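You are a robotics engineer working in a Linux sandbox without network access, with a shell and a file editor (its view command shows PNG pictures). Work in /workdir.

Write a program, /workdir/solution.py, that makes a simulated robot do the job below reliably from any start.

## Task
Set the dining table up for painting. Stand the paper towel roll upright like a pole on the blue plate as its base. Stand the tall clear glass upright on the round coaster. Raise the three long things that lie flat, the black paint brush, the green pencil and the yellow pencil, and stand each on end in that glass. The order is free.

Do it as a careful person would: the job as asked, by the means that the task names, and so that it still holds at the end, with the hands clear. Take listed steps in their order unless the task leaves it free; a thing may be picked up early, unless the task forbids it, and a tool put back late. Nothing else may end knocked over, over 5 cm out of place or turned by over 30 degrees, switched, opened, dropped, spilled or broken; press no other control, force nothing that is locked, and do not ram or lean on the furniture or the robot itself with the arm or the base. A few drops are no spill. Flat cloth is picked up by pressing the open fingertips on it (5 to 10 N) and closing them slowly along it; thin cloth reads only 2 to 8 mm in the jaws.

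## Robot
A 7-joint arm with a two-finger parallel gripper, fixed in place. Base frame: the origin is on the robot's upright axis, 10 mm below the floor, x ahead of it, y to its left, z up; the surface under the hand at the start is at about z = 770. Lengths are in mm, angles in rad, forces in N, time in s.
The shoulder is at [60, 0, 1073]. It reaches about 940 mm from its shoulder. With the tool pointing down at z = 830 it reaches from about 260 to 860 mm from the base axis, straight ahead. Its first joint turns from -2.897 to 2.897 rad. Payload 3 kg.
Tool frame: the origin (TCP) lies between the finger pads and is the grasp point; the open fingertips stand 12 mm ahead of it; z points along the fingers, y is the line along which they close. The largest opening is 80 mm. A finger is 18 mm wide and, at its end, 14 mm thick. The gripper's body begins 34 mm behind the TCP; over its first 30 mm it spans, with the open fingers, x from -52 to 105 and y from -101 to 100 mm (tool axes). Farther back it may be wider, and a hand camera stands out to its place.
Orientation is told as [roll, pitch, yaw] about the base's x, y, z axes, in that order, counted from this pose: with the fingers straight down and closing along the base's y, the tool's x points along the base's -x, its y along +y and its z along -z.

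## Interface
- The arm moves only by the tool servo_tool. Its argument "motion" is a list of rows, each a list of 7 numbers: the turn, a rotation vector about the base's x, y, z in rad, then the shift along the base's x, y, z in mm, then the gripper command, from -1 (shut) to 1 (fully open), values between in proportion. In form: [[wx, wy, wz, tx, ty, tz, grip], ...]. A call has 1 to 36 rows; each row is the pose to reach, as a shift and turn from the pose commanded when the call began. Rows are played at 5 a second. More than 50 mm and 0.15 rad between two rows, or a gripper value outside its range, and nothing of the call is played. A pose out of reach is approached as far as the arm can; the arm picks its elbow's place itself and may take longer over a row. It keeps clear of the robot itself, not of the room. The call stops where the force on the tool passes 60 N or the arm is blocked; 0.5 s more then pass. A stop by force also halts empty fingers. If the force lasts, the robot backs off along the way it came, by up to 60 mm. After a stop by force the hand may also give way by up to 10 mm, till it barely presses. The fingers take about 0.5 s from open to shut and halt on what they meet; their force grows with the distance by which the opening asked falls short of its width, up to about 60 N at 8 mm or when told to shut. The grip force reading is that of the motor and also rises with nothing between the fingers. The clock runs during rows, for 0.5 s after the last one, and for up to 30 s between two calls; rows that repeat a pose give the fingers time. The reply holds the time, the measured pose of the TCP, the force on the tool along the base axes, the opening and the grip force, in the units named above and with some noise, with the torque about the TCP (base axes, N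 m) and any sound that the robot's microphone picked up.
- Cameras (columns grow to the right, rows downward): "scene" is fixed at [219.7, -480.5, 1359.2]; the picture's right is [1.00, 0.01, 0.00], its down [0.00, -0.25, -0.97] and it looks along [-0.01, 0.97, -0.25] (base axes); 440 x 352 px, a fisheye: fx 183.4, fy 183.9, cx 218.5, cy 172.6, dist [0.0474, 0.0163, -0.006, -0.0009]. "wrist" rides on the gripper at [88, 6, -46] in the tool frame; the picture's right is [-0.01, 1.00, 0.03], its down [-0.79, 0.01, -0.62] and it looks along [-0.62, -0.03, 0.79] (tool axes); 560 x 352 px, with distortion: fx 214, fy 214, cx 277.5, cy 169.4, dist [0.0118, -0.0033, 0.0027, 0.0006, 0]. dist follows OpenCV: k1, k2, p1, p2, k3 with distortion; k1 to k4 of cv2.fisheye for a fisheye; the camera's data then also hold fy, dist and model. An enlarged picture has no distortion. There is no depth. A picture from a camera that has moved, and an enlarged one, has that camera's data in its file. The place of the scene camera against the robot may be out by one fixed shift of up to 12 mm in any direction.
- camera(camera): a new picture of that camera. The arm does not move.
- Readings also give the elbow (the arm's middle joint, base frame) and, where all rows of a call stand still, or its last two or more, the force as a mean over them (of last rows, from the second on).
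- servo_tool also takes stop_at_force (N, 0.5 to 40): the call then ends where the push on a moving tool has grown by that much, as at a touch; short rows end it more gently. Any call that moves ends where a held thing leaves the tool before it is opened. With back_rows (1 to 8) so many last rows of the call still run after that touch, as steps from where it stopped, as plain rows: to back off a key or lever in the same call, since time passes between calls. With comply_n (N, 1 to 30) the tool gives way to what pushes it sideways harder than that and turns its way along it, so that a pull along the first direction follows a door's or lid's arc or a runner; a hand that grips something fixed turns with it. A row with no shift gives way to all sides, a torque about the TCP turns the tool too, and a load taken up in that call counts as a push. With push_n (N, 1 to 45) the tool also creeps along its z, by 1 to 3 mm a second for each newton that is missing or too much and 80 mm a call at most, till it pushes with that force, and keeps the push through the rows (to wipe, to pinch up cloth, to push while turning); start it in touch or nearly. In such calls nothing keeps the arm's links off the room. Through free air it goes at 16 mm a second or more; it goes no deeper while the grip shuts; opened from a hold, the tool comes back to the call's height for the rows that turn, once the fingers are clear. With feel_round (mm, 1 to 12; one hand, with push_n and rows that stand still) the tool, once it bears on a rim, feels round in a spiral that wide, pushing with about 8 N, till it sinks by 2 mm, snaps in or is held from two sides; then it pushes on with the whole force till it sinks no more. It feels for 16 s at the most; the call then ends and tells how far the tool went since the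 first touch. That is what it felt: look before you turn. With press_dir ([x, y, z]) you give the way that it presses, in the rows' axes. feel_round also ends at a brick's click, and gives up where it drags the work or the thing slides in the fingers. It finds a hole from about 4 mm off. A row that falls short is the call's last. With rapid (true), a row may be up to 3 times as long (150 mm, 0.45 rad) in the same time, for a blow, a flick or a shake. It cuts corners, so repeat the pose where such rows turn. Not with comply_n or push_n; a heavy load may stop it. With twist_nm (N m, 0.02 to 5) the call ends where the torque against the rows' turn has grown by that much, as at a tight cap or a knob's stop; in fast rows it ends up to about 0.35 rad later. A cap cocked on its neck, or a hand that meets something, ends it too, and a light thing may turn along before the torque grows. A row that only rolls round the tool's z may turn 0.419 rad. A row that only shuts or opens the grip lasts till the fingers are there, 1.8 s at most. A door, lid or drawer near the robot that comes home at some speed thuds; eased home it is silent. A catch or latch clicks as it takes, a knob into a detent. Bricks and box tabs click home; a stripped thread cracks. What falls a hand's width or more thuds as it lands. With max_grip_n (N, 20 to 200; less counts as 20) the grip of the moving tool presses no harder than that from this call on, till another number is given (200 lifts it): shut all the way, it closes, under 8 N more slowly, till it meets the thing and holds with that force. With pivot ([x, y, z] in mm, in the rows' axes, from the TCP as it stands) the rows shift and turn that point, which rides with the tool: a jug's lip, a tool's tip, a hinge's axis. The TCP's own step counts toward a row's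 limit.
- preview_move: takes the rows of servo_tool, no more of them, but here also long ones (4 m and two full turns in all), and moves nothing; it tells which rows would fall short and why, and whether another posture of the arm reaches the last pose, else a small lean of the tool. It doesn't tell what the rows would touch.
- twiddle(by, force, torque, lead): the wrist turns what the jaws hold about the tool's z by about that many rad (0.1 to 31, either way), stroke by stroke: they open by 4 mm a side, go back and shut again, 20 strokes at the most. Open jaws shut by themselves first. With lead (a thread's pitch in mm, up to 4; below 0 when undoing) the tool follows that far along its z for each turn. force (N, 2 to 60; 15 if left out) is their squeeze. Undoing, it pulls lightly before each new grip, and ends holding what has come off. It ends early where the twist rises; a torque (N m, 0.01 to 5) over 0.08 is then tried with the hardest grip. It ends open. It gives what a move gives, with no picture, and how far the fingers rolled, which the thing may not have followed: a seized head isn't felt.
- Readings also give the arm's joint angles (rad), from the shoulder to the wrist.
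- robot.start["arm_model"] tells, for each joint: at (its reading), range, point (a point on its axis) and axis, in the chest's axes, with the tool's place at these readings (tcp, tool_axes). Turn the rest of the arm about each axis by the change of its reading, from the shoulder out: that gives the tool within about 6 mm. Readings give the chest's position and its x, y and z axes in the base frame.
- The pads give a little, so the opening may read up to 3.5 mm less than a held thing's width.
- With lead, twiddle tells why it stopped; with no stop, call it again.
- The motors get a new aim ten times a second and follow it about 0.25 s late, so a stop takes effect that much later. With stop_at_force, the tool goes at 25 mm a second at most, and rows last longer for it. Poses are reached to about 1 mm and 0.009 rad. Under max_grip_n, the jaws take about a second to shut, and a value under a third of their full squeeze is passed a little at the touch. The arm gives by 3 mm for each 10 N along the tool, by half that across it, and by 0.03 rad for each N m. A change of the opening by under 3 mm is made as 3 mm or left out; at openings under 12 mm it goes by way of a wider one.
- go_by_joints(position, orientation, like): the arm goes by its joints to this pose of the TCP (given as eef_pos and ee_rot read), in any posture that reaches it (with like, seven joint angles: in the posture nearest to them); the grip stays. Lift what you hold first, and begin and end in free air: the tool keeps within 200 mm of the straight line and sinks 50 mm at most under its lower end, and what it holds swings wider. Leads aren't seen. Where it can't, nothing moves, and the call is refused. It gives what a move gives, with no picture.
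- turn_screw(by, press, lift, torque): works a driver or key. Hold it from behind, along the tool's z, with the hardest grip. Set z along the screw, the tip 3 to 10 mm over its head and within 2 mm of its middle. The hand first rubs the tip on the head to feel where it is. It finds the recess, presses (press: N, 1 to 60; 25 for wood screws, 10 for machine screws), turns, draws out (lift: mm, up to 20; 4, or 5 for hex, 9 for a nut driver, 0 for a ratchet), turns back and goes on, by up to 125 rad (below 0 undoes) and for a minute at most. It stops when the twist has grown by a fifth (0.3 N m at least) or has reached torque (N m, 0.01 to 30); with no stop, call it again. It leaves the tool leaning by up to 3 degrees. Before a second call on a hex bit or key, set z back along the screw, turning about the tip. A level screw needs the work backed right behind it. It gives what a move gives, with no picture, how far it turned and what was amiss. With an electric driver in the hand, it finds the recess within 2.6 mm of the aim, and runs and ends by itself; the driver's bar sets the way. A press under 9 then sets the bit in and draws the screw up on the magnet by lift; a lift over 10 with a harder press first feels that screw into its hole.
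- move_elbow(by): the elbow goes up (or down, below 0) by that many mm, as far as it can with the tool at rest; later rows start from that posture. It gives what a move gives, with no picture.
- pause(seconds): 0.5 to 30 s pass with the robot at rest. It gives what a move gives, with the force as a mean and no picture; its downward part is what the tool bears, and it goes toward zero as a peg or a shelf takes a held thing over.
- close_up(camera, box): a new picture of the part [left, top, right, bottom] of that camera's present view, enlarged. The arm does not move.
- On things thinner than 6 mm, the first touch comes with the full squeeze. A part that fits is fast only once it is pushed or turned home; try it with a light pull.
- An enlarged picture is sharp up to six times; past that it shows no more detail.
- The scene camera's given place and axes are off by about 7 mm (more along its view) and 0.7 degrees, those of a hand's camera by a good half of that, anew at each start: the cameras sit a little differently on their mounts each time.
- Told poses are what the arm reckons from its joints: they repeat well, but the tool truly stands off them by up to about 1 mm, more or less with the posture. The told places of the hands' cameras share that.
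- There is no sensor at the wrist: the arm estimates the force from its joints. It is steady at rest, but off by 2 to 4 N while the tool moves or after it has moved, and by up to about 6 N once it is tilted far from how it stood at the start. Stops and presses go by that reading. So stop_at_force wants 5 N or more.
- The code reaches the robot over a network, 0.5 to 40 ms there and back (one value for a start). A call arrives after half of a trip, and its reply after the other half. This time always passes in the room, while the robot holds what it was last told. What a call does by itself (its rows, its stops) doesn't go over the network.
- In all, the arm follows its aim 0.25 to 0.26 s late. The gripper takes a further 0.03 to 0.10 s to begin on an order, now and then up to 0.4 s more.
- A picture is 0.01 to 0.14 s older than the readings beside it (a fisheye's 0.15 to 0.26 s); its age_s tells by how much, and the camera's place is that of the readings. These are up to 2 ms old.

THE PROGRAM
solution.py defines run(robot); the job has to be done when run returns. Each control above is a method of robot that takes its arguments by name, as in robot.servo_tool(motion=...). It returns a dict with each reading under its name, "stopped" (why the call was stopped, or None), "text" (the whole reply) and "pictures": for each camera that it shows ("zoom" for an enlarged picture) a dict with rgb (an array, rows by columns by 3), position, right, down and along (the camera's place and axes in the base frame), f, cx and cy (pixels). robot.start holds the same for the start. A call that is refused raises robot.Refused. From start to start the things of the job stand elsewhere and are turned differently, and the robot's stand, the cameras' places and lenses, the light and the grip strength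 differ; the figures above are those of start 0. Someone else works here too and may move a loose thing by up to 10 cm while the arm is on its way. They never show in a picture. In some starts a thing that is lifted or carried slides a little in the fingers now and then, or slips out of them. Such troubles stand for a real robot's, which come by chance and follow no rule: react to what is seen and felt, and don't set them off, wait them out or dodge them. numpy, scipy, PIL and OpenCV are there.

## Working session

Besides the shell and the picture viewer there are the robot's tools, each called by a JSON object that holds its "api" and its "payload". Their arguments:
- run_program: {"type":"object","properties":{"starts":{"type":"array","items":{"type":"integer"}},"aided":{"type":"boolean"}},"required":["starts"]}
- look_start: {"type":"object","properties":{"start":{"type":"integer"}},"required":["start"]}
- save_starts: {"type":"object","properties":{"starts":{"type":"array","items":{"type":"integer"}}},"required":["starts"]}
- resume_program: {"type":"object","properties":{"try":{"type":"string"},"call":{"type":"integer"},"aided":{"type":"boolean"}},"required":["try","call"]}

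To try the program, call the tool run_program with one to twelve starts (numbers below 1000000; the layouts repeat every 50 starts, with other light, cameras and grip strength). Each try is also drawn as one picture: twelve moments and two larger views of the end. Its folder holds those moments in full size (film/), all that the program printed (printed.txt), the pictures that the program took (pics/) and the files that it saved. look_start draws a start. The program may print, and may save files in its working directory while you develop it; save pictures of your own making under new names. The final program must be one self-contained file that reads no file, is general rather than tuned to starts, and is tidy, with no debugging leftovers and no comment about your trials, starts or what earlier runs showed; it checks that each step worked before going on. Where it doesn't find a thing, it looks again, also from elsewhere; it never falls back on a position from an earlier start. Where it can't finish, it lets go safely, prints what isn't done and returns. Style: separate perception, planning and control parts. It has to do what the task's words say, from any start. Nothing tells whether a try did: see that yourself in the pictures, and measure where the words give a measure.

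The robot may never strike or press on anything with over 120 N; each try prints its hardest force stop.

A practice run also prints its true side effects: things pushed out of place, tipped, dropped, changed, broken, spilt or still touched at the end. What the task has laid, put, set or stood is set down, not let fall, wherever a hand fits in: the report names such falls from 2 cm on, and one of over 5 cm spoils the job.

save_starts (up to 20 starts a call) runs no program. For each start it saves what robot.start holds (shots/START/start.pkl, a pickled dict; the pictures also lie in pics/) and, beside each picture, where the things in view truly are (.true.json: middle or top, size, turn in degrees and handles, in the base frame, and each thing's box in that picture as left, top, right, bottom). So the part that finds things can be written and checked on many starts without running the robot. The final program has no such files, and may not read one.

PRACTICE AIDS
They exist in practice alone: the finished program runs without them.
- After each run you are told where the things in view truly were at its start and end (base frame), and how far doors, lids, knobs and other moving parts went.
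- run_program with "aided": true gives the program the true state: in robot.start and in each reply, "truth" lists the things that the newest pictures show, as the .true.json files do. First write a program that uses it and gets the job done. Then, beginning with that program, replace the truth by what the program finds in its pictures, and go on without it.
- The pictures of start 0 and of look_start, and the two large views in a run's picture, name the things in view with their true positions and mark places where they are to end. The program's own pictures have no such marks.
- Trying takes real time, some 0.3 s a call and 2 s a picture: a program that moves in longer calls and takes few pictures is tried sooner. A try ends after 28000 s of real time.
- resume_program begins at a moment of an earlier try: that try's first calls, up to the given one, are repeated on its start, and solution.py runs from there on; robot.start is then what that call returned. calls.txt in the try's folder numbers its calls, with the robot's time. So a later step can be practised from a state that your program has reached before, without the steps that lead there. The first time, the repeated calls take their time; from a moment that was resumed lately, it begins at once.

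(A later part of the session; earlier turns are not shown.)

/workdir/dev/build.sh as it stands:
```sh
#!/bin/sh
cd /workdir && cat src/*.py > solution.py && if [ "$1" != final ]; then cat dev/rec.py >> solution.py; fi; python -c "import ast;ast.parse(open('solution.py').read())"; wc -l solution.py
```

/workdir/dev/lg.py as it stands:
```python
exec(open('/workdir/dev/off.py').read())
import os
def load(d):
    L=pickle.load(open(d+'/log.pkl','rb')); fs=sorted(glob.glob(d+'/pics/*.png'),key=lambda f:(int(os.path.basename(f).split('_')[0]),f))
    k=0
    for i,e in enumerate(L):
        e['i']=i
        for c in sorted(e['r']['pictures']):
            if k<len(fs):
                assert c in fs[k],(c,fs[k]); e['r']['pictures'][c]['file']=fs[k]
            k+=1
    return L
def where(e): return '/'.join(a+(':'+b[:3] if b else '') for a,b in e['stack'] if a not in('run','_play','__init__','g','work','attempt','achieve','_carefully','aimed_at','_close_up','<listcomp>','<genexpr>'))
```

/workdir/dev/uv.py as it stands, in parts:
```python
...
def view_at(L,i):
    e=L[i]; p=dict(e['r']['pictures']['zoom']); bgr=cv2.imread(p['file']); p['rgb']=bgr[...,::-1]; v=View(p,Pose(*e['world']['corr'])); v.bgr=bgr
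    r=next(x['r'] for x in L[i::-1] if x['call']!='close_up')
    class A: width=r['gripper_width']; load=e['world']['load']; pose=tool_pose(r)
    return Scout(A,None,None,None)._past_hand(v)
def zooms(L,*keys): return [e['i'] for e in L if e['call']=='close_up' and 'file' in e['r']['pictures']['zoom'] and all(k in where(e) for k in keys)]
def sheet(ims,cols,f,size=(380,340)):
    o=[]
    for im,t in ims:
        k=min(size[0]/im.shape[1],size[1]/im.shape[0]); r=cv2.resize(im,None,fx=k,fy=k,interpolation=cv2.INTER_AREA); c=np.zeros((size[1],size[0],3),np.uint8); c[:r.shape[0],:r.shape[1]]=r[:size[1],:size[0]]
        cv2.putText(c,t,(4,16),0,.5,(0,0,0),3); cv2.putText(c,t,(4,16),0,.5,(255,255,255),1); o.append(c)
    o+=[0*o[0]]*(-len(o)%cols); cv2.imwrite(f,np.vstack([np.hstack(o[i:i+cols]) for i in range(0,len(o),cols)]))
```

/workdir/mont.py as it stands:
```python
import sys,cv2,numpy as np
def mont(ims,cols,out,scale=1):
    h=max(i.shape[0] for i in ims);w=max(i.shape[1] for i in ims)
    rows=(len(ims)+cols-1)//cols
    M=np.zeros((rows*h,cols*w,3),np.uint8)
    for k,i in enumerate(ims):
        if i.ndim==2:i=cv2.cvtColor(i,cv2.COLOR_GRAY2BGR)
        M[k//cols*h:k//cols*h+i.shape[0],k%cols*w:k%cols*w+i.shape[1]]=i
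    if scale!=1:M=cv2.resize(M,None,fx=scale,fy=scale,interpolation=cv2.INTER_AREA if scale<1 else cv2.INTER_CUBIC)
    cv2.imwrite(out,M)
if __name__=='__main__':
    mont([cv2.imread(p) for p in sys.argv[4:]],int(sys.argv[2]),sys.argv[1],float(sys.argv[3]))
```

```bash
cd /workdir && cat src/5_job.py | head -c 29000
```

```text
# ======================================================================================
# The job
# ======================================================================================

OVERVIEW_STEP = 0.6     # the angle between two views from near the robot outwards
# Further views of the table, as arguments of Planner.cross_view; the first three cover most.
CROSS_VIEWS = [(-0.35, 640, -np.pi / 2, 0.45), (0.0, 700, 0.0, 0.75), (0.35, 640, np.pi / 2, 0.45),
               (0.6, 780, 0.0, 0.9), (0.0, 420, np.pi, 0.45), (-0.6, 780, 0.0, 0.9),
               (-0.9, 520, 0.0, 0.6), (0.9, 520, 0.0, 0.6)]
HELD_WIDTH = {ROLL: (46, 64), GLASS: (65, 74), BRUSH: (45, 56), GREEN: (3, 10), YELLOW: (3, 10)}
TRIES, ROUNDS = 6, 3


class Scout:
    """Carries the camera about and keeps what is known of the table up to date."""

    def __init__(self, arm, eyes, planner, world):
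        self.arm, self.eyes, self.planner, self.world = arm, eyes, planner, world

    # ---- taking views --------------------------------------------------------------------

    def _past_hand(self, view):
        solids, load = hand_solids(self.arm.width), self.arm.load
        if len(load):
            solids.append((load[:, None, :3] + 1.5 * load[:, None, 3:] * CORNERS).reshape(-1, 3))
        return view.without([self.arm.pose.to_base(solid) for solid in solids])

    def wide_views(self):
        return [self._past_hand(view) for view in self.eyes.quarters()]

    def view_of(self, name, spare=35.0):
        """An enlarged view of a thing's known place, from where the camera is."""
        world = self.world
        points = world.top_of(name) + circle(RADIUS.get(name, 100.0) + spare)
        if name == GLASS:
            points = np.vstack([points, world.solid_of(GLASS, 20.0)])
        return self._past_hand(self.eyes.aimed_at(self.arm.pose, points))

    def look_at(self, name, near=(), slanted=False, unlike=()):
        """Goes where a thing's known place is seen well, and otherwise than in the views
        `unlike`, if it can be with a posture like those in `near`."""
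        self.arm.travel(self.world, self.planner.viewpoints(
            self.world, name, [self.arm.joints, *near], self.arm.load, slanted,
            [view.pose.p for view in unlike]))
        return self.view_of(name)

    def _views_from(self, moves):
        try:
            self.arm.travel(self.world, moves)
        except Trouble:
            return []
        return self.wide_views()

    def _overviews(self, direction):
        return self._views_from(self.planner.overview(self.world, direction, self.arm.joints))

    def _cross_views(self, place):
        return self._views_from(self.planner.cross_view(self.world, *place, self.arm.joints))

    # ---- the table -----------------------------------------------------------------------

    def _calibrate(self, views, table, doubt):
        result = views and calibrate(views, table, doubt)
        if not result:
            raise Trouble("the table was not found")
        spots, self.eyes.correction = result
        self.world.table = spots[0, 2]
        self.world.outline = cv2.convexHull(np.float32(spots[:, :2]))
        self.world.wood = np.median(colours_at(views, spots), 0)

    def _felt_table(self):
        """The table's height by touch, or None."""
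        arm, world = self.arm, self.world
        moves = self.planner.table_touches(world, arm.joints)
        for _ in range(3):
            above, touch = arm.travel(world, moves).poses
            height = arm.touch_down(touch, 18.0)
            arm.move(above)
            if height is not None and height < 12.0:
                return world.table + height - TOUCH_LEAD
            moves = [move for move in moves if distance(move.poses[0].p, above.p) > 100]
        return None

    def _look_round(self):
        """Views from near the robot outwards, on to either side as far as the table goes."""
        start, views = bearing(self.arm.pose.p), []
        side = 1 if start > 0 else -1
        for step in (2, 1, 0, -1, -2):
            views += self._overviews(start / 2 + side * step * OVERVIEW_STEP)
        self._calibrate(views, ROUGH_TABLE, 15.0)
        for side, step in itertools.product((-side, side), (3, 4)):
            direction = start / 2 + side * step * OVERVIEW_STEP
            short = min(side * (direction - bearing(corner)) for corner in self.world.outline[:, 0])
            if short < 0.7 * OVERVIEW_STEP and abs(direction) < 2.4:
                views += self._overviews(direction)
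                self._calibrate(views, ROUGH_TABLE, 15.0)
        return views

    def survey(self):
        """Finds the table, how the camera truly sits, and the things."""
        self.arm.swing(self.planner.way_round_mast(self.arm.joints))
        world, views = self.world, self._look_round()
        for place in CROSS_VIEWS[:3]:
            views += self._cross_views(place)
        self._calibrate(views, ROUGH_TABLE, 15.0)
        for name in (ROLL, GLASS, PLATE, COASTER, *STICKS):
            thing = find_on_table(views, world, name)
            if thing:
                world.things[name] = thing
            if not thing or name in BASE_OF:
                attempt(self.locate, name)
        table = self._felt_table()
        if table is not None:
            self._calibrate(views, table, 0.3)

    # ---- finding things ------------------------------------------------------------------

    def _found_near(self, name, near, slanted):
        """Looks at and round a thing's supposed place; True if its exact place was found."""
        world, misses = self.world, []
        for _ in range(5):
            last = world.things[name]
            view = self.look_at(name, near, slanted, misses)
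            thing = find_near([view], world, name, 110.0)
            if thing and distance(thing.xy, last.xy) < 25.0:
                if name in PENCILS:     # glare may hide a part of its paint in one view
                    views = [view, self.look_at(name, unlike=[view])]
                    thing = find_near(views, world, name, 40.0) or thing
                world.things[name] = thing
                return True
            thing = thing or find_near(self.wide_views(), world, name, 200.0) or last
            world.things[name] = thing
            if distance(thing.xy, last.xy) < 25.0:
                misses.append(view)
            if len(misses) == 3:
                break
        return False

    def _likely_places(self, name):
        """Where a thing was last, and then where more and more views of the table show it."""
        world, views, tried = self.world, [], []
        if name in world.things:
            yield world.things[name]
        for count, place in enumerate(CROSS_VIEWS):
            views += self._cross_views(place)
            thing = views and find_on_table(views, world, name, 80.0 + 20.0 * count)
            if thing and all(distance(thing.xy, other.xy) > 25.0 for other in tried):
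                tried.append(thing)
                yield thing

    def _found(self, name, near=(), slanted=False):
        for thing in self._likely_places(name):
            self.world.things[name] = thing
            try:
                if self._found_near(name, near, slanted):
                    return True
            except NoWay:
                print(f"{name}: its supposed place can't be looked at")
            del self.world.things[name]
        return False

    def locate(self, name, near=(), slanted=False):
        if not self._found(name, near, slanted):
            raise Trouble(f"the {name} was not found")

    def confirm(self, name):
        if not still_there(self.view_of(name), self.world, name):
            raise Trouble(f"the {name} is no longer where it was")

    def confirm_base(self, name):
        """Makes sure that the base of the carried roll or glass isn't seen in another place."""
        base = BASE_OF[name]
        thing = find_near([self.view_of(base, 110.0)], self.world, base, 130.0)
        if thing and distance(thing.xy, self.world.things[base].xy) > 9.0:
            self.world.things[base] = thing
            raise Trouble(f"the {base} is no longer where it was")

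    def roll_is_lifted(self, by):
        """Whether the roll's core is not just where it should be, and there is any sign of it
        that much higher."""
        world, views = self.world, [self.view_of(ROLL)]
        place = world.things[ROLL].xy
        fit, thing = search(views, world, ROLL, place, 14.0)
        if fit > 1.3 * GOOD_FIT and distance(thing.xy, place) < 7.0:
            return False
        fit, _ = search(views, replace(world, table=world.table + by), ROLL, place, 14.0)
        return fit > 0.4 * GOOD_FIT

    def droop_of(self, name, hold):
        """The angle by which a stick has turned in the fingers since it was held as `hold`."""
        stick = self.arm.pose.carrying(held_stick(name, hold.tilt, hold.back))
        middle, length, half = STRAIGHT_PART[name]
        box = [middle, 0, 0] + CORNERS * [length / 2 + 1, half + 4, HEIGHT[name] / 2]
        return droop(self.eyes.aimed_at(self.arm.pose, stick.to_base(box)), name, stick)

    # ---- judging the result --------------------------------------------------------------

    def stands_on_base(self, name):
        """Looks at the roll or the glass and at its base."""
        self.locate(BASE_OF[name], slanted=self.world.overlaps_base(name))
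        self.locate(name)
        return self.world.is_centred(name)

    def seen_in_glass(self, names):
        """Looks into the glass from several sides for some sticks and returns those that it
        saw there.  Notes how the sticks in it stand."""
        world, views, seen = self.world, [], set()
        while GLASS in world.things and len(views) < 4 and not seen >= set(names):
            views.append(self.look_at(GLASS, slanted=True, unlike=views))
            for name in {*names, *world.standing} if len(views) > 1 else ():
                fit, ends = search_in_glass(views[-2:], world, name)
                if fit > IN_GLASS_FIT:
                    world.standing[name] = ends
                    seen.add(name)
        return seen & set(names)

    def stands_in_glass(self, name):
        """A stick that was felt to bear on the glass's floor may be hidden by the others, so it
        counts unless it turns up on the table.  One that was lost has to be seen."""
        was_put_in = name in self.world.standing
        if was_put_in and self.seen_in_glass([name]):
            return True
        if self._found(name):
            self.world.standing.pop(name, None)
            self.world.lifted.discard(name)
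            return False
        if was_put_in:
            print(f"{name}: it was felt to stand in the glass, but can't be seen there")
        elif not (name in self.world.lifted and self.seen_in_glass([name])):
            raise Trouble(f"the {name} was not found")
        return True


def attempt(step, *arguments):
    """The result of a step, or None after trouble, which is printed."""
    try:
        return step(*arguments)
    except Trouble as trouble:
        print(*arguments, trouble, sep=": ")
        return None


class Job:
    """Moves the things, checks each step and tries again where one went wrong."""

    def __init__(self, robot):
        eyes = Eyes(robot)
        self.world = World(ROUGH_TABLE)
        self.planner = Planner(Kinematics(robot.start), eyes.mount)
        self.arm = Arm(robot, self.planner)
        self.scout = Scout(self.arm, eyes, self.planner, self.world)
        self.hold = None        # the grasp by which a thing has been lifted
        self.leeway = {ROLL: 5.0, GLASS: 8.0}       # how early each may touch its base
        self.rounds_left = ROUNDS

    # ---- gripping and letting go ---------------------------------------------------------

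    def _approach(self, name, pick):
        self.arm.open_to(OPENING[name])
        self.arm.travel(self.world, [pick])
        self.scout.confirm(name)

    def _check_width(self, least, most):
        if not least < self.arm.width < most:
            raise Trouble(f"the fingers stand {self.arm.width:.0f} mm apart")

    def _release(self, name):
        """Lets go in two stages, so that the thing settles between the fingers."""
        width = self.arm.width
        for more in (6.0, 14.0):
            self.arm.open_to(min(width + more, OPENING[name]))
        self.hold, self.arm.load = None, NO_LOAD
        if name == ROLL:
            self._leave_core()

    def _leave_core(self):
        """Draws the finger out of the roll's core; if it is wedged there, rocks it free."""
        arm, standing, rise = self.arm, self.arm.aim, 30.0
        for _ in range(TRIES):
            arm.follow(standing.raised(rise), speed=60.0)
            if not self.scout.roll_is_lifted(rise):
                return
            arm.touch_down(standing, 0.0)
            pulling = standing.raised(4.0)
            arm.follow(pulling, *self.planner.rockings(self.world, pulling, arm.joints), speed=60.0)
        raise Trouble("it hangs on the finger")

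    def _withdraw(self):
        self.arm.follow(self.arm.aim.raised(STICK_HOVER), speed=60.0)
        self.arm.open_to(80.0)

    def recover(self, name):
        """Sets what is still held on the bare table and takes the hand out of the way."""
        arm = self.arm
        if self.hold and arm.holds_something():
            attempt(self._lay_aside if name in STICKS else self._carry_aside, name)
        if arm.holds_something():
            if self.hold:
                arm.touch_down(arm.aim, arm.aim.p[2] - self.world.table)
            self._release(name)
        self.hold, arm.load = None, NO_LOAD
        self._withdraw()

    # ---- the roll and the glass ----------------------------------------------------------

    def _take_column(self, name, pick):
        self._approach(name, pick)
        met = self.arm.touch_down(pick.poses[-1], 0.0)
        if met is not None and met > 4.0:
            raise Trouble("the fingers met something on their way down")
        if name == GLASS:
            self.scout.confirm(name)
        self.arm.grip(35.0)
        self._check_width(*HELD_WIDTH[name])
        self.hold = pick

    def _note_column(self, name):
        top = self.arm.pose.to_base(held_column(name, self.hold.tilt, self.hold.side))
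        self.world.things[name] = Thing(top[:2])

    def _carry_column(self, name, goals, higher=0.0):
        """Brings the held roll or glass over the first of the goals to which there is a way, and
        returns the pose in which it should bear there."""
        arm, world = self.arm, self.world
        carries = (self.planner.column_carry(world, name, goal, self.hold, arm.aim, arm.joints)
                   for goal in goals)
        carry = next(filter(None, carries), None)
        if not carry:
            raise Trouble("there is no way to carry it")
        lifted, *way = (pose.raised(higher) for pose in carry.poses[:-1])
        try:
            arm.move(lifted, speed=50.0)
            self._check_width(*HELD_WIDTH[name])
            arm.carry(way)
            self._check_width(*HELD_WIDTH[name])
        finally:
            self._note_column(name)
        return carry.poses[-1]

    def _carry_aside(self, name):
        """Brings the roll or glass, which may hang lower than planned, over the bare table."""
        world, here = self.world, self.world.things[name].xy
        if Obstacles(world, without=[name]).column_gap(here[None], RADIUS[name]) < 3.0:
            self._carry_column(name, self.planner.free_spots(world, name, here)[:12], CLEARANCE)
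        else:
            self.arm.move(self.arm.aim.raised(5.0))

    def _fetch_roll(self):
        """Brings a roll that is too far away to be gripped a little nearer."""
        arm = self.arm
        move = self.planner.roll_tipping(self.world, arm.joints)
        if not move:
            raise Trouble("it is out of the hand's reach")
        _, hook, tipped, lifted, stood = move.poses
        self._approach(ROLL, move)
        arm.feel(hook.raised(10.0), hook)
        if arm.pose.p[2] > hook.p[2] + 7.0:
            raise Trouble("the fingertip did not get into its core")
        arm.feel(tipped, force=15.0)
        arm.grip(35.0)
        self._check_width(*HELD_WIDTH[ROLL])
        self.hold = move
        arm.move(arm.aim.raised(10.0), lifted, speed=30.0)
        self._note_column(ROLL)
        arm.touch_down(stood, 10.0)
        self._release(ROLL)
        self._withdraw()

    def move_column(self, name):
        """Takes the roll or the glass onto its base, or else to a better place."""
        world = self.world
        step = self.planner.column_step(world, name, self.arm.joints)
        if not step and name == ROLL:
            self._fetch_roll()
            return
        if not step or (name == GLASS and world.standing):
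            raise Trouble("no grasp brings it onto its base")
        pick, goal = step
        self._take_column(name, pick)
        end = self._carry_column(name, [goal])
        onto_base = world.overlaps_base(name)
        if onto_base:
            self.scout.confirm_base(name)
        height = self.arm.touch_down(end, 10.0)
        self._check_width(*HELD_WIDTH[name])
        if height is None or (onto_base and not -4.0 < height < self.leeway[name]):
            self.leeway[name] += 3.0
            raise Trouble("it does not bear where it should")
        self._release(name)
        self._withdraw()

    # ---- the long things -----------------------------------------------------------------

    def _fingers_to_table(self, pose):
        height = self.arm.touch_down(pose, 8.0)
        if height is None or height > 4.5:
            raise Trouble("the fingers did not come down on the table")
        self.arm.move(self.arm.aim.raised(0.4))

    def _take_stick(self, name, pick):
        arm, world = self.arm, self.world
        self._approach(name, pick)
        self._fingers_to_table(pick.poses[-1])
        arm.grip(50.0)
        least, most = HELD_WIDTH[name]
        limits = least if pick.back == HOLD_FROM_MIDDLE[name] else 3.0, most
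        self._check_width(*limits)
        end_for_end = turn([0, 0, world.things[name].heading - pick.heading])
        held = held_stick(name, pick.tilt, pick.back).carrying(Pose(np.zeros(3), end_for_end))
        self.hold, arm.load = pick, stick_balls(name, held)
        arm.move(pick.poses[0])
        self._check_width(*limits)
        del world.things[name]
        world.lifted.add(name)

    def _lay_stick(self, name, moves):
        move = self.arm.travel(self.world, moves)
        self.arm.touch_down(move.poses[-1], 8.0)
        self._release(name)
        middle = move.poses[-1].p + move.back * level(move.heading)
        self.world.things[name] = Thing(middle[:2], move.heading)
        self._withdraw()

    def _lay_aside(self, name):
        self.arm.follow(self.arm.aim.raised(STICK_HOVER))
        self._lay_stick(name, self.planner.ways_down(self.world, name, self.hold, self.arm.joints))

    def shift_stick(self, name, final):
        """Lays a hemmed-in stick where it can be picked up in the world `final`, or draws one
        that is out of reach nearer."""
        shift = self.planner.stick_shift(self.world, final, name, self.arm.joints)
        if shift:
            self._take_stick(name, shift[0])
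            self._lay_stick(name, shift[1:])
        else:
            self._rake(name)
        self.scout.locate(name)

    def _rake(self, name):
        arm, world = self.arm, self.world
        rake = self.planner.rake(world, name, arm.joints)
        if not rake:
            raise Trouble("it is out of the hand's reach")
        _, down, drawn = rake.poses
        self._approach(name, rake)
        self._fingers_to_table(down)
        arm.feel(arm.aim.raised(1.0), arm.aim.shifted(drawn.p - down.p + UP), force=12.0)
        last = world.things[name]
        world.things[name] = Thing(last.xy + (arm.pose.p - down.p)[:2], last.heading)
        self._withdraw()

    def make_room(self, name):
        """Moves a stick away from where the roll or the glass would hem it in."""
        def final():
            return self.world.with_placed(ROLL).with_placed(GLASS).with_upright(GREEN)

        def stays_free():
            return self.planner.stick_pick(final(), name, self.arm.joints)

        if name not in self.world.things or not stays_free():
            self.scout.locate(name)
            if not stays_free():
                self.shift_stick(name, final())

    def _glass_is_ready(self):
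        """The sticks wait for the glass as long as it may still get onto the coaster."""
        world = self.world
        return GLASS in world.things and bool(world.is_centred(GLASS) or world.standing
                                              or not self.rounds_left)

    def _has_turned(self, name):
        """Whether the held stick has turned in the fingers.  Notes how it is held now."""
        turned = float(np.clip(self.scout.droop_of(name, self.hold), -0.3, 0.3))
        if abs(turned) < 0.06:
            return False
        print(f"{name}: it has turned in the fingers by {np.degrees(turned):.0f} degrees")
        self.hold = replace(self.hold, tilt=self.hold.tilt + turned)
        self.arm.load = stick_balls(name, held_stick(name, self.hold.tilt, self.hold.back))
        return True

    def _insert(self, name):
        """Lowers the held stick into the glass and lets go once it stands on its floor."""
        arm, world = self.arm, self.world
        moves = self.planner.insertions(world, name, self.hold.tilt)
        self.scout.locate(GLASS, [move.joints for move in moves[:1]])
        if not self._glass_is_ready():
            raise Trouble("the glass is no longer on the coaster")
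        moves = self.planner.insertions(world, name, self.hold.tilt, [arm.joints])
        heights = []
        for _ in range(TRIES):
            move = arm.travel(world, moves)
            if self._has_turned(name):
                moves = self.planner.insertions(world, name, self.hold.tilt, [arm.joints])
                continue
            above, _, end, away = move.poses
            height = arm.touch_down(end, 10.0)
            self._check_width(*HELD_WIDTH[name])
            if height is None or height < -6.0:
                arm.move(above)
                break
            # A stick that has slid down in the fingers meets the floor early, but always alike.
            if height < (30.0 if np.isclose(heights, height, atol=0.8).any() else 17.0):
                arm.move(arm.aim.raised(0.5))
                self._release(name)
                world.standing = world.with_upright(name).standing
                arm.move(arm.aim.shifted(away.p - end.p), speed=60.0)
                self._withdraw()
                return
            arm.move(above)
            heights.append(height)
            moves = [other for other in moves if other is not move]
        raise Trouble("it did not come down on the glass's floor")

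    def move_stick(self, name):
        """Takes a stick into the glass, or else to a better place."""
        pick = self.planner.stick_pick(self.world, name, self.arm.joints)
        if pick:
            self._take_stick(name, pick)
            self._insert(name)
        else:
            self.shift_stick(name, self.world)

    # ---- the whole -----------------------------------------------------------------------

    def _carefully(self, step, name):
        """Runs a step that touches things; True if it went through."""
        try:
            step(name)
        except Trouble as trouble:
            print(f"{name}: {trouble}")
            attempt(self.recover, name)
            return False
        return True

    def achieve(self, name):
        """Moves a thing till it is seen to stand where it should or isn't found."""
        stands, move = ((self.scout.stands_in_glass, self.move_stick) if name in STICKS
                        else (self.scout.stands_on_base, self.move_column))
        for tries in range(TRIES + 1):
            if name in STICKS and not self._glass_is_ready():
                return
            done = attempt(stands, name)
            if done or done is None or tries == TRIES:
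                return
            self._carefully(move, name)

    def undone(self):
        """What does not stand where it should, after a new look at everything."""
        scout, put_in = self.scout, list(self.world.standing)
        done = {name for name in BASE_OF if attempt(scout.stands_on_base, name)}
        done |= attempt(scout.seen_in_glass, put_in) or set()
        done |= {name for name in put_in
                 if name not in done and attempt(scout.stands_in_glass, name)}
        return [name for name in (ROLL, GLASS, *STICKS) if name not in done]

    def work(self):
        """Does the job and returns the things that it could not bring to their places."""
        todo = [ROLL, GLASS, *STICKS]
        attempt(self.scout.survey)
        if self.world.outline is None:
            return todo
        if set(RADIUS) <= set(self.world.things):
            for name in STICKS:
                any(self._carefully(self.make_room, name) for _ in range(TRIES))
        while todo and self.rounds_left:
            self.rounds_left -= 1
            for name in todo:
                self.achieve(name)
            todo = self.undone()
        return todo


def run(robot):
    undone = Job(robot).work()
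    print("Not in place: " + ", ".join(undone) if undone else "The table is set up for painting.")
```

```bash
cd /workdir && dev/build.sh && cat dev/rec.py && cat dev/ends.py && cat dev/pic.py && awk 'length>100' src/*.py
```

```text
2207 solution.py

# ---- development recorder ----
import pickle as _pickle, sys as _sys, time as _time
class _Rec:
    def __init__(s,robot):
        s._r=robot; s.start=robot.start; s.Refused=robot.Refused; s.log=[]; s._add('start',{},robot.start)
    def _add(s,name,kw,r):
        f=_sys._getframe(2); st=[]; w=None
        while f:
            if f.f_code.co_filename.endswith('solution.py'):
                st.append((f.f_code.co_name,f.f_locals.get('name') if isinstance(f.f_locals.get('name'),str) else None))
                if f.f_code.co_name=='work':
                    j=f.f_locals['self']; W=j.world
                    w=dict(table=W.table,things={n:(t.xy,t.heading) for n,t in W.things.items()},standing=dict(W.standing),outline=W.outline,wood=W.wood,corr=tuple(j.scout.eyes.correction),load=j.arm.load,tilt=j.hold and j.hold.tilt)
            f=f.f_back
        r={k:v for k,v in r.items() if k!='text'}
        r['pictures']={c:{a:b for a,b in p.items() if a!='rgb'} for c,p in r.get('pictures',{}).items()}
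        s.log.append(dict(call=name,kw=kw,r=r,stack=st[::-1],world=w))
    def __getattr__(s,name):
        def f(**kw):
            try: r=getattr(s._r,name)(**kw)
            except s.Refused as e:
                raise
            s._add(name,kw,r); return r
        return f
def _fmt(x):
    if isinstance(x,Thing): return '(%.1f %.1f h%.0f)'%(*x.xy,np.degrees(x.heading))
    if isinstance(x,Move): return 'Move(c%.1f h%.0f t%.2f)'%(x.cost,np.degrees(x.heading),x.tilt)
    if isinstance(x,Pose): return str(np.round(x.p,1))
    if isinstance(x,tuple): return ' '.join(map(_fmt,x))
    if isinstance(x,np.ndarray): return str(np.round(x).astype(int).tolist()) if x.size<7 else ''
    if isinstance(x,(float,np.floating)): return '%.2f'%x
    return str(x)
_run=run
def run(robot):
    rec=_Rec(robot); t=_time.time(); out=open('dbg.txt','w'); G=globals()
    def traced(f,label,after=None):
        def g(*a,**k):
            r=f(*a,**k)
            if _sys._getframe(1).f_code.co_name!='<genexpr>':
                out.write('%d %s %s<%s %s\n'%(len(rec.log)-1,label,' '.join(x for x in a if isinstance(x,str)),_sys._getframe(1).f_code.co_name,_fmt(after(*a) if after else r))); out.flush()
            return r
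        return g
    for n in ('search','still_there','search_in_glass','calibrate','droop'): G[n]=traced(G[n],n)
    G['print']=traced(print,'PRINT',lambda *a:str(a[-1]))
    Arm.touch_down=traced(Arm.touch_down,'touch'); Arm.grip=traced(Arm.grip,'grip',lambda s,f:s.width); Arm.travel=traced(Arm.travel,'travel'); Arm.carry=traced(Arm.carry,'carried')
    try: _run(rec)
    finally:
        _pickle.dump(rec.log,open('log.pkl','wb')); out.write('real %.0f s, cpu %.0f s\n'%(_time.time()-t,_time.process_time())); out.flush()
exec(open('/workdir/dev/uv.py').read())
ims=[]
for d in sorted(glob.glob('runs/%s_*'%sys.argv[1])):
    L=load(d); z=zooms(L,'seen_in_glass')[-2:]+zooms(L,'look_at:pla')[-1:]
    ims+=[(view_at(L,i).bgr,'%s:%d'%(d.split('start')[1],i)) for i in z]
for a in sys.argv[2:]:
    d,i=a.split(':'); ims.append((view_at(load('runs/'+d),int(i)).bgr,a))
sheet(ims,6,'/tmp/s.png',(256,160))
exec(open('/workdir/dev/uv.py').read())
ims=[]
for a in sys.argv[1:]:
    d,ii=a.split(':'); L=load(glob.glob('runs/'+d.replace('/','_start'))[0])
    for i in ii.split(','):
        v=view_at(L,int(i)); ims.append(((v.bgr*(0.55+0.45*v.clear[...,None])).astype(np.uint8),d+':'+i))
sheet(ims,4,'/tmp/s.png',(376,235))
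```

{"api": "run_program", "payload": {"starts": [534,1634,1877,2334]}}

```text
start 534: the program ran to its end; ended at 339 s after 209 calls; force stops 0; side effects: none; picture: runs/055_start534/film.png
truly, at the start (base frame, mm): paper towel roll middle [289.0, 729.0, 905.0], turned 20.0 degrees; waffle plate middle [487.0, 710.0, 778.0], turned 176.0 degrees; water glass middle [25.0, 857.0, 836.0], turned -159.0 degrees; coaster middle [174.0, 550.0, 769.0], turned 76.0 degrees; paint brush middle [608.0, 436.0, 774.0], turned 178.0 degrees; pencil middle [-13.0, 614.0, 770.0], turned -134.0 degrees; pencil middle [166.0, 476.0, 770.0], turned -15.0 degrees
truly, at the end (base frame, mm): paper towel roll middle [488.0, 709.0, 919.0], turned 21.0 degrees; waffle plate middle [488.0, 710.0, 778.0], turned 176.0 degrees; water glass middle [174.0, 550.0, 843.0], turned 126.0 degrees; coaster middle [174.0, 550.0, 769.0], turned 76.0 degrees; paint brush middle [181.0, 550.0, 892.0], turned 179.0 degrees; pencil middle [150.0, 548.0, 868.0], turned 2.0 degrees; pencil middle [160.0, 570.0, 868.0], turned 124.0 degrees
The table is set up for painting.

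start 1634: the program ran to its end; ended at 364 s after 231 calls; force stops 0; side effects: none; picture: runs/055_start1634/film.png
truly, at the start (base frame, mm): paper towel roll middle [289.0, 729.0, 905.0], turned 20.0 degrees; waffle plate middle [487.0, 709.0, 778.0], turned 176.0 degrees; water glass middle [25.0, 857.0, 836.0], turned -159.0 degrees; coaster middle [174.0, 550.0, 769.0], turned 76.0 degrees; paint brush middle [608.0, 436.0, 774.0], turned 178.0 degrees; pencil middle [-12.0, 614.0, 770.0], turned -134.0 degrees; pencil middle [166.0, 476.0, 770.0], turned -15.0 degrees
truly, at the end (base frame, mm): paper towel roll middle [490.0, 710.0, 919.0], turned 18.0 degrees; waffle plate middle [489.0, 710.0, 778.0], turned 176.0 degrees; water glass middle [174.0, 550.0, 843.0], turned 146.0 degrees; coaster middle [174.0, 549.0, 769.0], turned 76.0 degrees; paint brush middle [174.0, 553.0, 892.0], turned 30.0 degrees; pencil middle [194.0, 551.0, 867.0], turned 6.0 degrees; pencil middle [166.0, 536.0, 864.0], turned -59.0 degrees
glass: it slid in the fingers or met something
The table is set up for painting.

start 1877: the program ran to its end; ended at 439 s after 274 calls; force stops 0; side effects: none; picture: runs/055_start1877/film.png
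truly, at the start (base frame, mm): paper towel roll middle [717.0, 520.0, 899.0], turned -10.0 degrees; waffle plate middle [571.0, 342.0, 772.0], turned 19.0 degrees; water glass middle [181.0, 856.0, 830.0], turned -20.0 degrees; coaster middle [577.0, 653.0, 763.0], turned -138.0 degrees; paint brush middle [360.0, 284.0, 768.0], turned -48.0 degrees; pencil middle [245.0, 663.0, 764.0], turned 0.0 degrees; pencil middle [125.0, 543.0, 764.0], turned -142.0 degrees
truly, at the end (base frame, mm): paper towel roll middle [572.0, 341.0, 914.0], turned -56.0 degrees; waffle plate middle [572.0, 342.0, 772.0], turned 19.0 degrees; water glass middle [577.0, 653.0, 837.0], turned -35.0 degrees; coaster middle [577.0, 653.0, 763.0], turned -138.0 degrees; paint brush middle [579.0, 646.0, 886.0], turned 89.0 degrees
brush: the fingers stand 38 mm apart
green pencil: it was felt to stand in the glass, but can't be seen there
The table is set up for painting.

start 2334: the program ran to its end; ended at 470 s after 300 calls; force stops 0; side effects: none; picture: runs/055_start2334/film.png
truly, at the start (base frame, mm): paper towel roll middle [289.0, 729.0, 905.0], turned 20.0 degrees; waffle plate middle [487.0, 709.0, 778.0], turned 176.0 degrees; water glass middle [25.0, 857.0, 836.0], turned -159.0 degrees; coaster middle [174.0, 550.0, 769.0], turned 76.0 degrees; paint brush middle [608.0, 436.0, 774.0], turned 178.0 degrees; pencil middle [-12.0, 614.0, 770.0], turned -134.0 degrees; pencil middle [166.0, 476.0, 770.0], turned -15.0 degrees
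truly, at the end (base frame, mm): paper towel roll middle [487.0, 708.0, 920.0], turned 16.0 degrees; waffle plate middle [487.0, 709.0, 778.0], turned 176.0 degrees; water glass middle [175.0, 548.0, 843.0], turned 128.0 degrees; coaster middle [174.0, 550.0, 769.0], turned 76.0 degrees; paint brush middle [178.0, 548.0, 892.0], turned 69.0 degrees; pencil middle [162.0, 539.0, 864.0], turned -83.0 degrees; pencil middle [162.0, 551.0, 863.0], turned -142.0 degrees
towel roll: it does not bear where it should
yellow pencil: it has turned in the fingers by 5 degrees
brush: the arm was stopped: the held thing left the tool; the commanded pose is now the measured one
green pencil: it was felt to stand in the glass, but can't be seen there
The table is set up for painting.
```

```bash
cd /workdir && export OMP_NUM_THREADS=1 OPENBLAS_NUM_THREADS=1 && cat dev/uv.py && python - <<'E'
exec(open('/workdir/dev/uv.py').read())
L=load('runs/055_start1877'); z=zooms(L,'seen_in_glass'); print(z)
sheet([(view_at(L,i).bgr,str(i)) for i in z[-16:]],4,'/tmp/s.png',(376,235))
E
tail -60 runs/055_start1877/dbg.txt
```

```text
exec(open('/workdir/dev/lg.py').read())
from mont import mont
cv2.setNumThreads(1)
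def world_at(e):
    w=e['world']; return World(w['table'],{n:Thing(*t[:2]) for n,t in w['things'].items()},dict(w['standing']),set(),w['outline'],w.get('wood'))
def view_at(L,i):
    e=L[i]; p=dict(e['r']['pictures']['zoom']); bgr=cv2.imread(p['file']); p['rgb']=bgr[...,::-1]; v=View(p,Pose(*e['world']['corr'])); v.bgr=bgr
    r=next(x['r'] for x in L[i::-1] if x['call']!='close_up')
    class A: width=r['gripper_width']; load=e['world']['load']; pose=tool_pose(r)
    return Scout(A,None,None,None)._past_hand(v)
def zooms(L,*keys): return [e['i'] for e in L if e['call']=='close_up' and 'file' in e['r']['pictures']['zoom'] and all(k in where(e) for k in keys)]
def sheet(ims,cols,f,size=(380,340)):
    o=[]
    for im,t in ims:
        k=min(size[0]/im.shape[1],size[1]/im.shape[0]); r=cv2.resize(im,None,fx=k,fy=k,interpolation=cv2.INTER_AREA); c=np.zeros((size[1],size[0],3),np.uint8); c[:r.shape[0],:r.shape[1]]=r[:size[1],:size[0]]
        cv2.putText(c,t,(4,16),0,.5,(0,0,0),3); cv2.putText(c,t,(4,16),0,.5,(255,255,255),1); o.append(c)
    o+=[0*o[0]]*(-len(o)%cols); cv2.imwrite(f,np.vstack([np.hstack(o[i:i+cols]) for i in range(0,len(o),cols)]))
[123, 125, 151, 153, 204, 206, 217, 219, 221, 223, 225, 227, 229, 231]
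194 droop brush<droop_of -0.00
196 touch <_insert 0.70
203 travel <look_at Move(c0.8 h0 t0.00)
205 travel <look_at Move(c1.7 h0 t0.00)
206 search_in_glass green pencil<seen_in_glass 0.26 [[17, 14, 9], [22, 23, 181]]
206 search_in_glass brush<seen_in_glass 0.79 [[4, -7, 9], [-3, -12, 229]]
206 search_in_glass yellow pencil<seen_in_glass 0.82 [[-7, 13, 9], [-25, 23, 180]]
208 travel <look_at Move(c5.3 h0 t0.00)
209 search plate<find_near 0.91 (571.8 343.1 h0)
210 travel <look_at Move(c0.6 h0 t0.00)
211 search towel roll<find_near 0.88 (571.5 339.7 h0)
212 travel <look_at Move(c7.4 h0 t0.00)
213 search coaster<find_near 0.85 (576.9 653.9 h0)
214 travel <look_at Move(c1.6 h0 t0.00)
215 search glass<find_near 0.78 (577.7 653.5 h0)
216 travel <look_at Move(c0.8 h0 t0.00)
218 travel <look_at Move(c1.7 h0 t0.00)
219 search_in_glass green pencil<seen_in_glass 0.25 [[13, 7, 9], [23, 25, 180]]
219 search_in_glass brush<seen_in_glass 0.78 [[4, -7, 9], [-3, -12, 229]]
219 search_in_glass yellow pencil<seen_in_glass 0.83 [[-7, 13, 9], [-25, 23, 180]]
220 travel <look_at Move(c3.9 h0 t0.00)
221 search_in_glass green pencil<seen_in_glass 0.25 [[17, 14, 9], [8, 18, 181]]
221 search_in_glass brush<seen_in_glass 0.82 [[4, -7, 9], [-11, -10, 228]]
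221 search_in_glass yellow pencil<seen_in_glass 0.52 [[-13, 8, 9], [-19, 28, 180]]
222 travel <look_at Move(c6.1 h0 t0.00)
223 search_in_glass green pencil<seen_in_glass 0.10 [[4, -22, 9], [-1, -32, 181]]
223 search_in_glass brush<seen_in_glass 0.84 [[8, 0, 9], [-14, -14, 227]]
223 search_in_glass yellow pencil<seen_in_glass 0.53 [[-13, 8, 9], [-19, 28, 180]]
224 travel <look_at Move(c0.7 h0 t0.00)
226 travel <look_at Move(c1.6 h0 t0.00)
227 search_in_glass green pencil<seen_in_glass 0.11 [[4, -22, 9], [-1, -32, 181]]
227 search_in_glass brush<seen_in_glass 0.82 [[8, 0, 9], [-14, -14, 227]]
227 search_in_glass yellow pencil<seen_in_glass 0.54 [[-7, 13, 9], [-33, 11, 179]]
228 travel <look_at Move(c4.2 h0 t0.00)
229 search_in_glass green pencil<seen_in_glass 0.24 [[17, 14, 9], [8, 18, 181]]
229 search_in_glass brush<seen_in_glass 0.82 [[4, -7, 9], [-11, -10, 228]]
229 search_in_glass yellow pencil<seen_in_glass 0.51 [[-7, 13, 9], [-25, 23, 180]]
230 travel <look_at Move(c6.1 h0 t0.00)
231 search_in_glass green pencil<seen_in_glass 0.25 [[13, 7, 9], [23, 25, 180]]
231 search_in_glass brush<seen_in_glass 0.81 [[4, -7, 9], [-3, -12, 229]]
231 search_in_glass yellow pencil<seen_in_glass 0.87 [[-7, 13, 9], [-25, 23, 180]]
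232 travel <_views_from Move(c0.7 h0 t0.00)
236 search green pencil<find_on_table -0.12 (270.3 226.1 h136)
237 travel <_views_from Move(c1.3 h0 t0.00)
241 search green pencil<find_on_table -0.12 (270.3 226.1 h136)
243 travel <_views_from Move(c1.2 h0 t0.00)
247 search green pencil<find_on_table -0.01 (426.9 73.0 h135)
248 travel <_views_from Move(c1.6 h0 t0.00)
252 search green pencil<find_on_table -0.01 (426.8 73.4 h135)
253 travel <_views_from Move(c1.1 h0 t0.00)
257 search green pencil<find_on_table -0.09 (-222.4 1074.9 h47)
258 travel <_views_from Move(c1.3 h0 t0.00)
262 search green pencil<find_on_table 0.14 (1071.8 14.2 h152)
263 travel <_views_from Move(c1.7 h0 t0.00)
267 search green pencil<find_on_table 0.05 (1106.9 -6.8 h145)
269 travel <_views_from Move(c1.7 h0 t0.00)
273 search green pencil<find_on_table 0.05 (1106.9 -6.8 h145)
273 PRINT green pencil: it was felt to stand in the glass, but can't be seen there<stands_in_glass green pencil: it was felt to stand in the glass, but can't be seen there
273 PRINT The table is set up for painting.<run The table is set up for painting.
real 519 s, cpu 54 s
```

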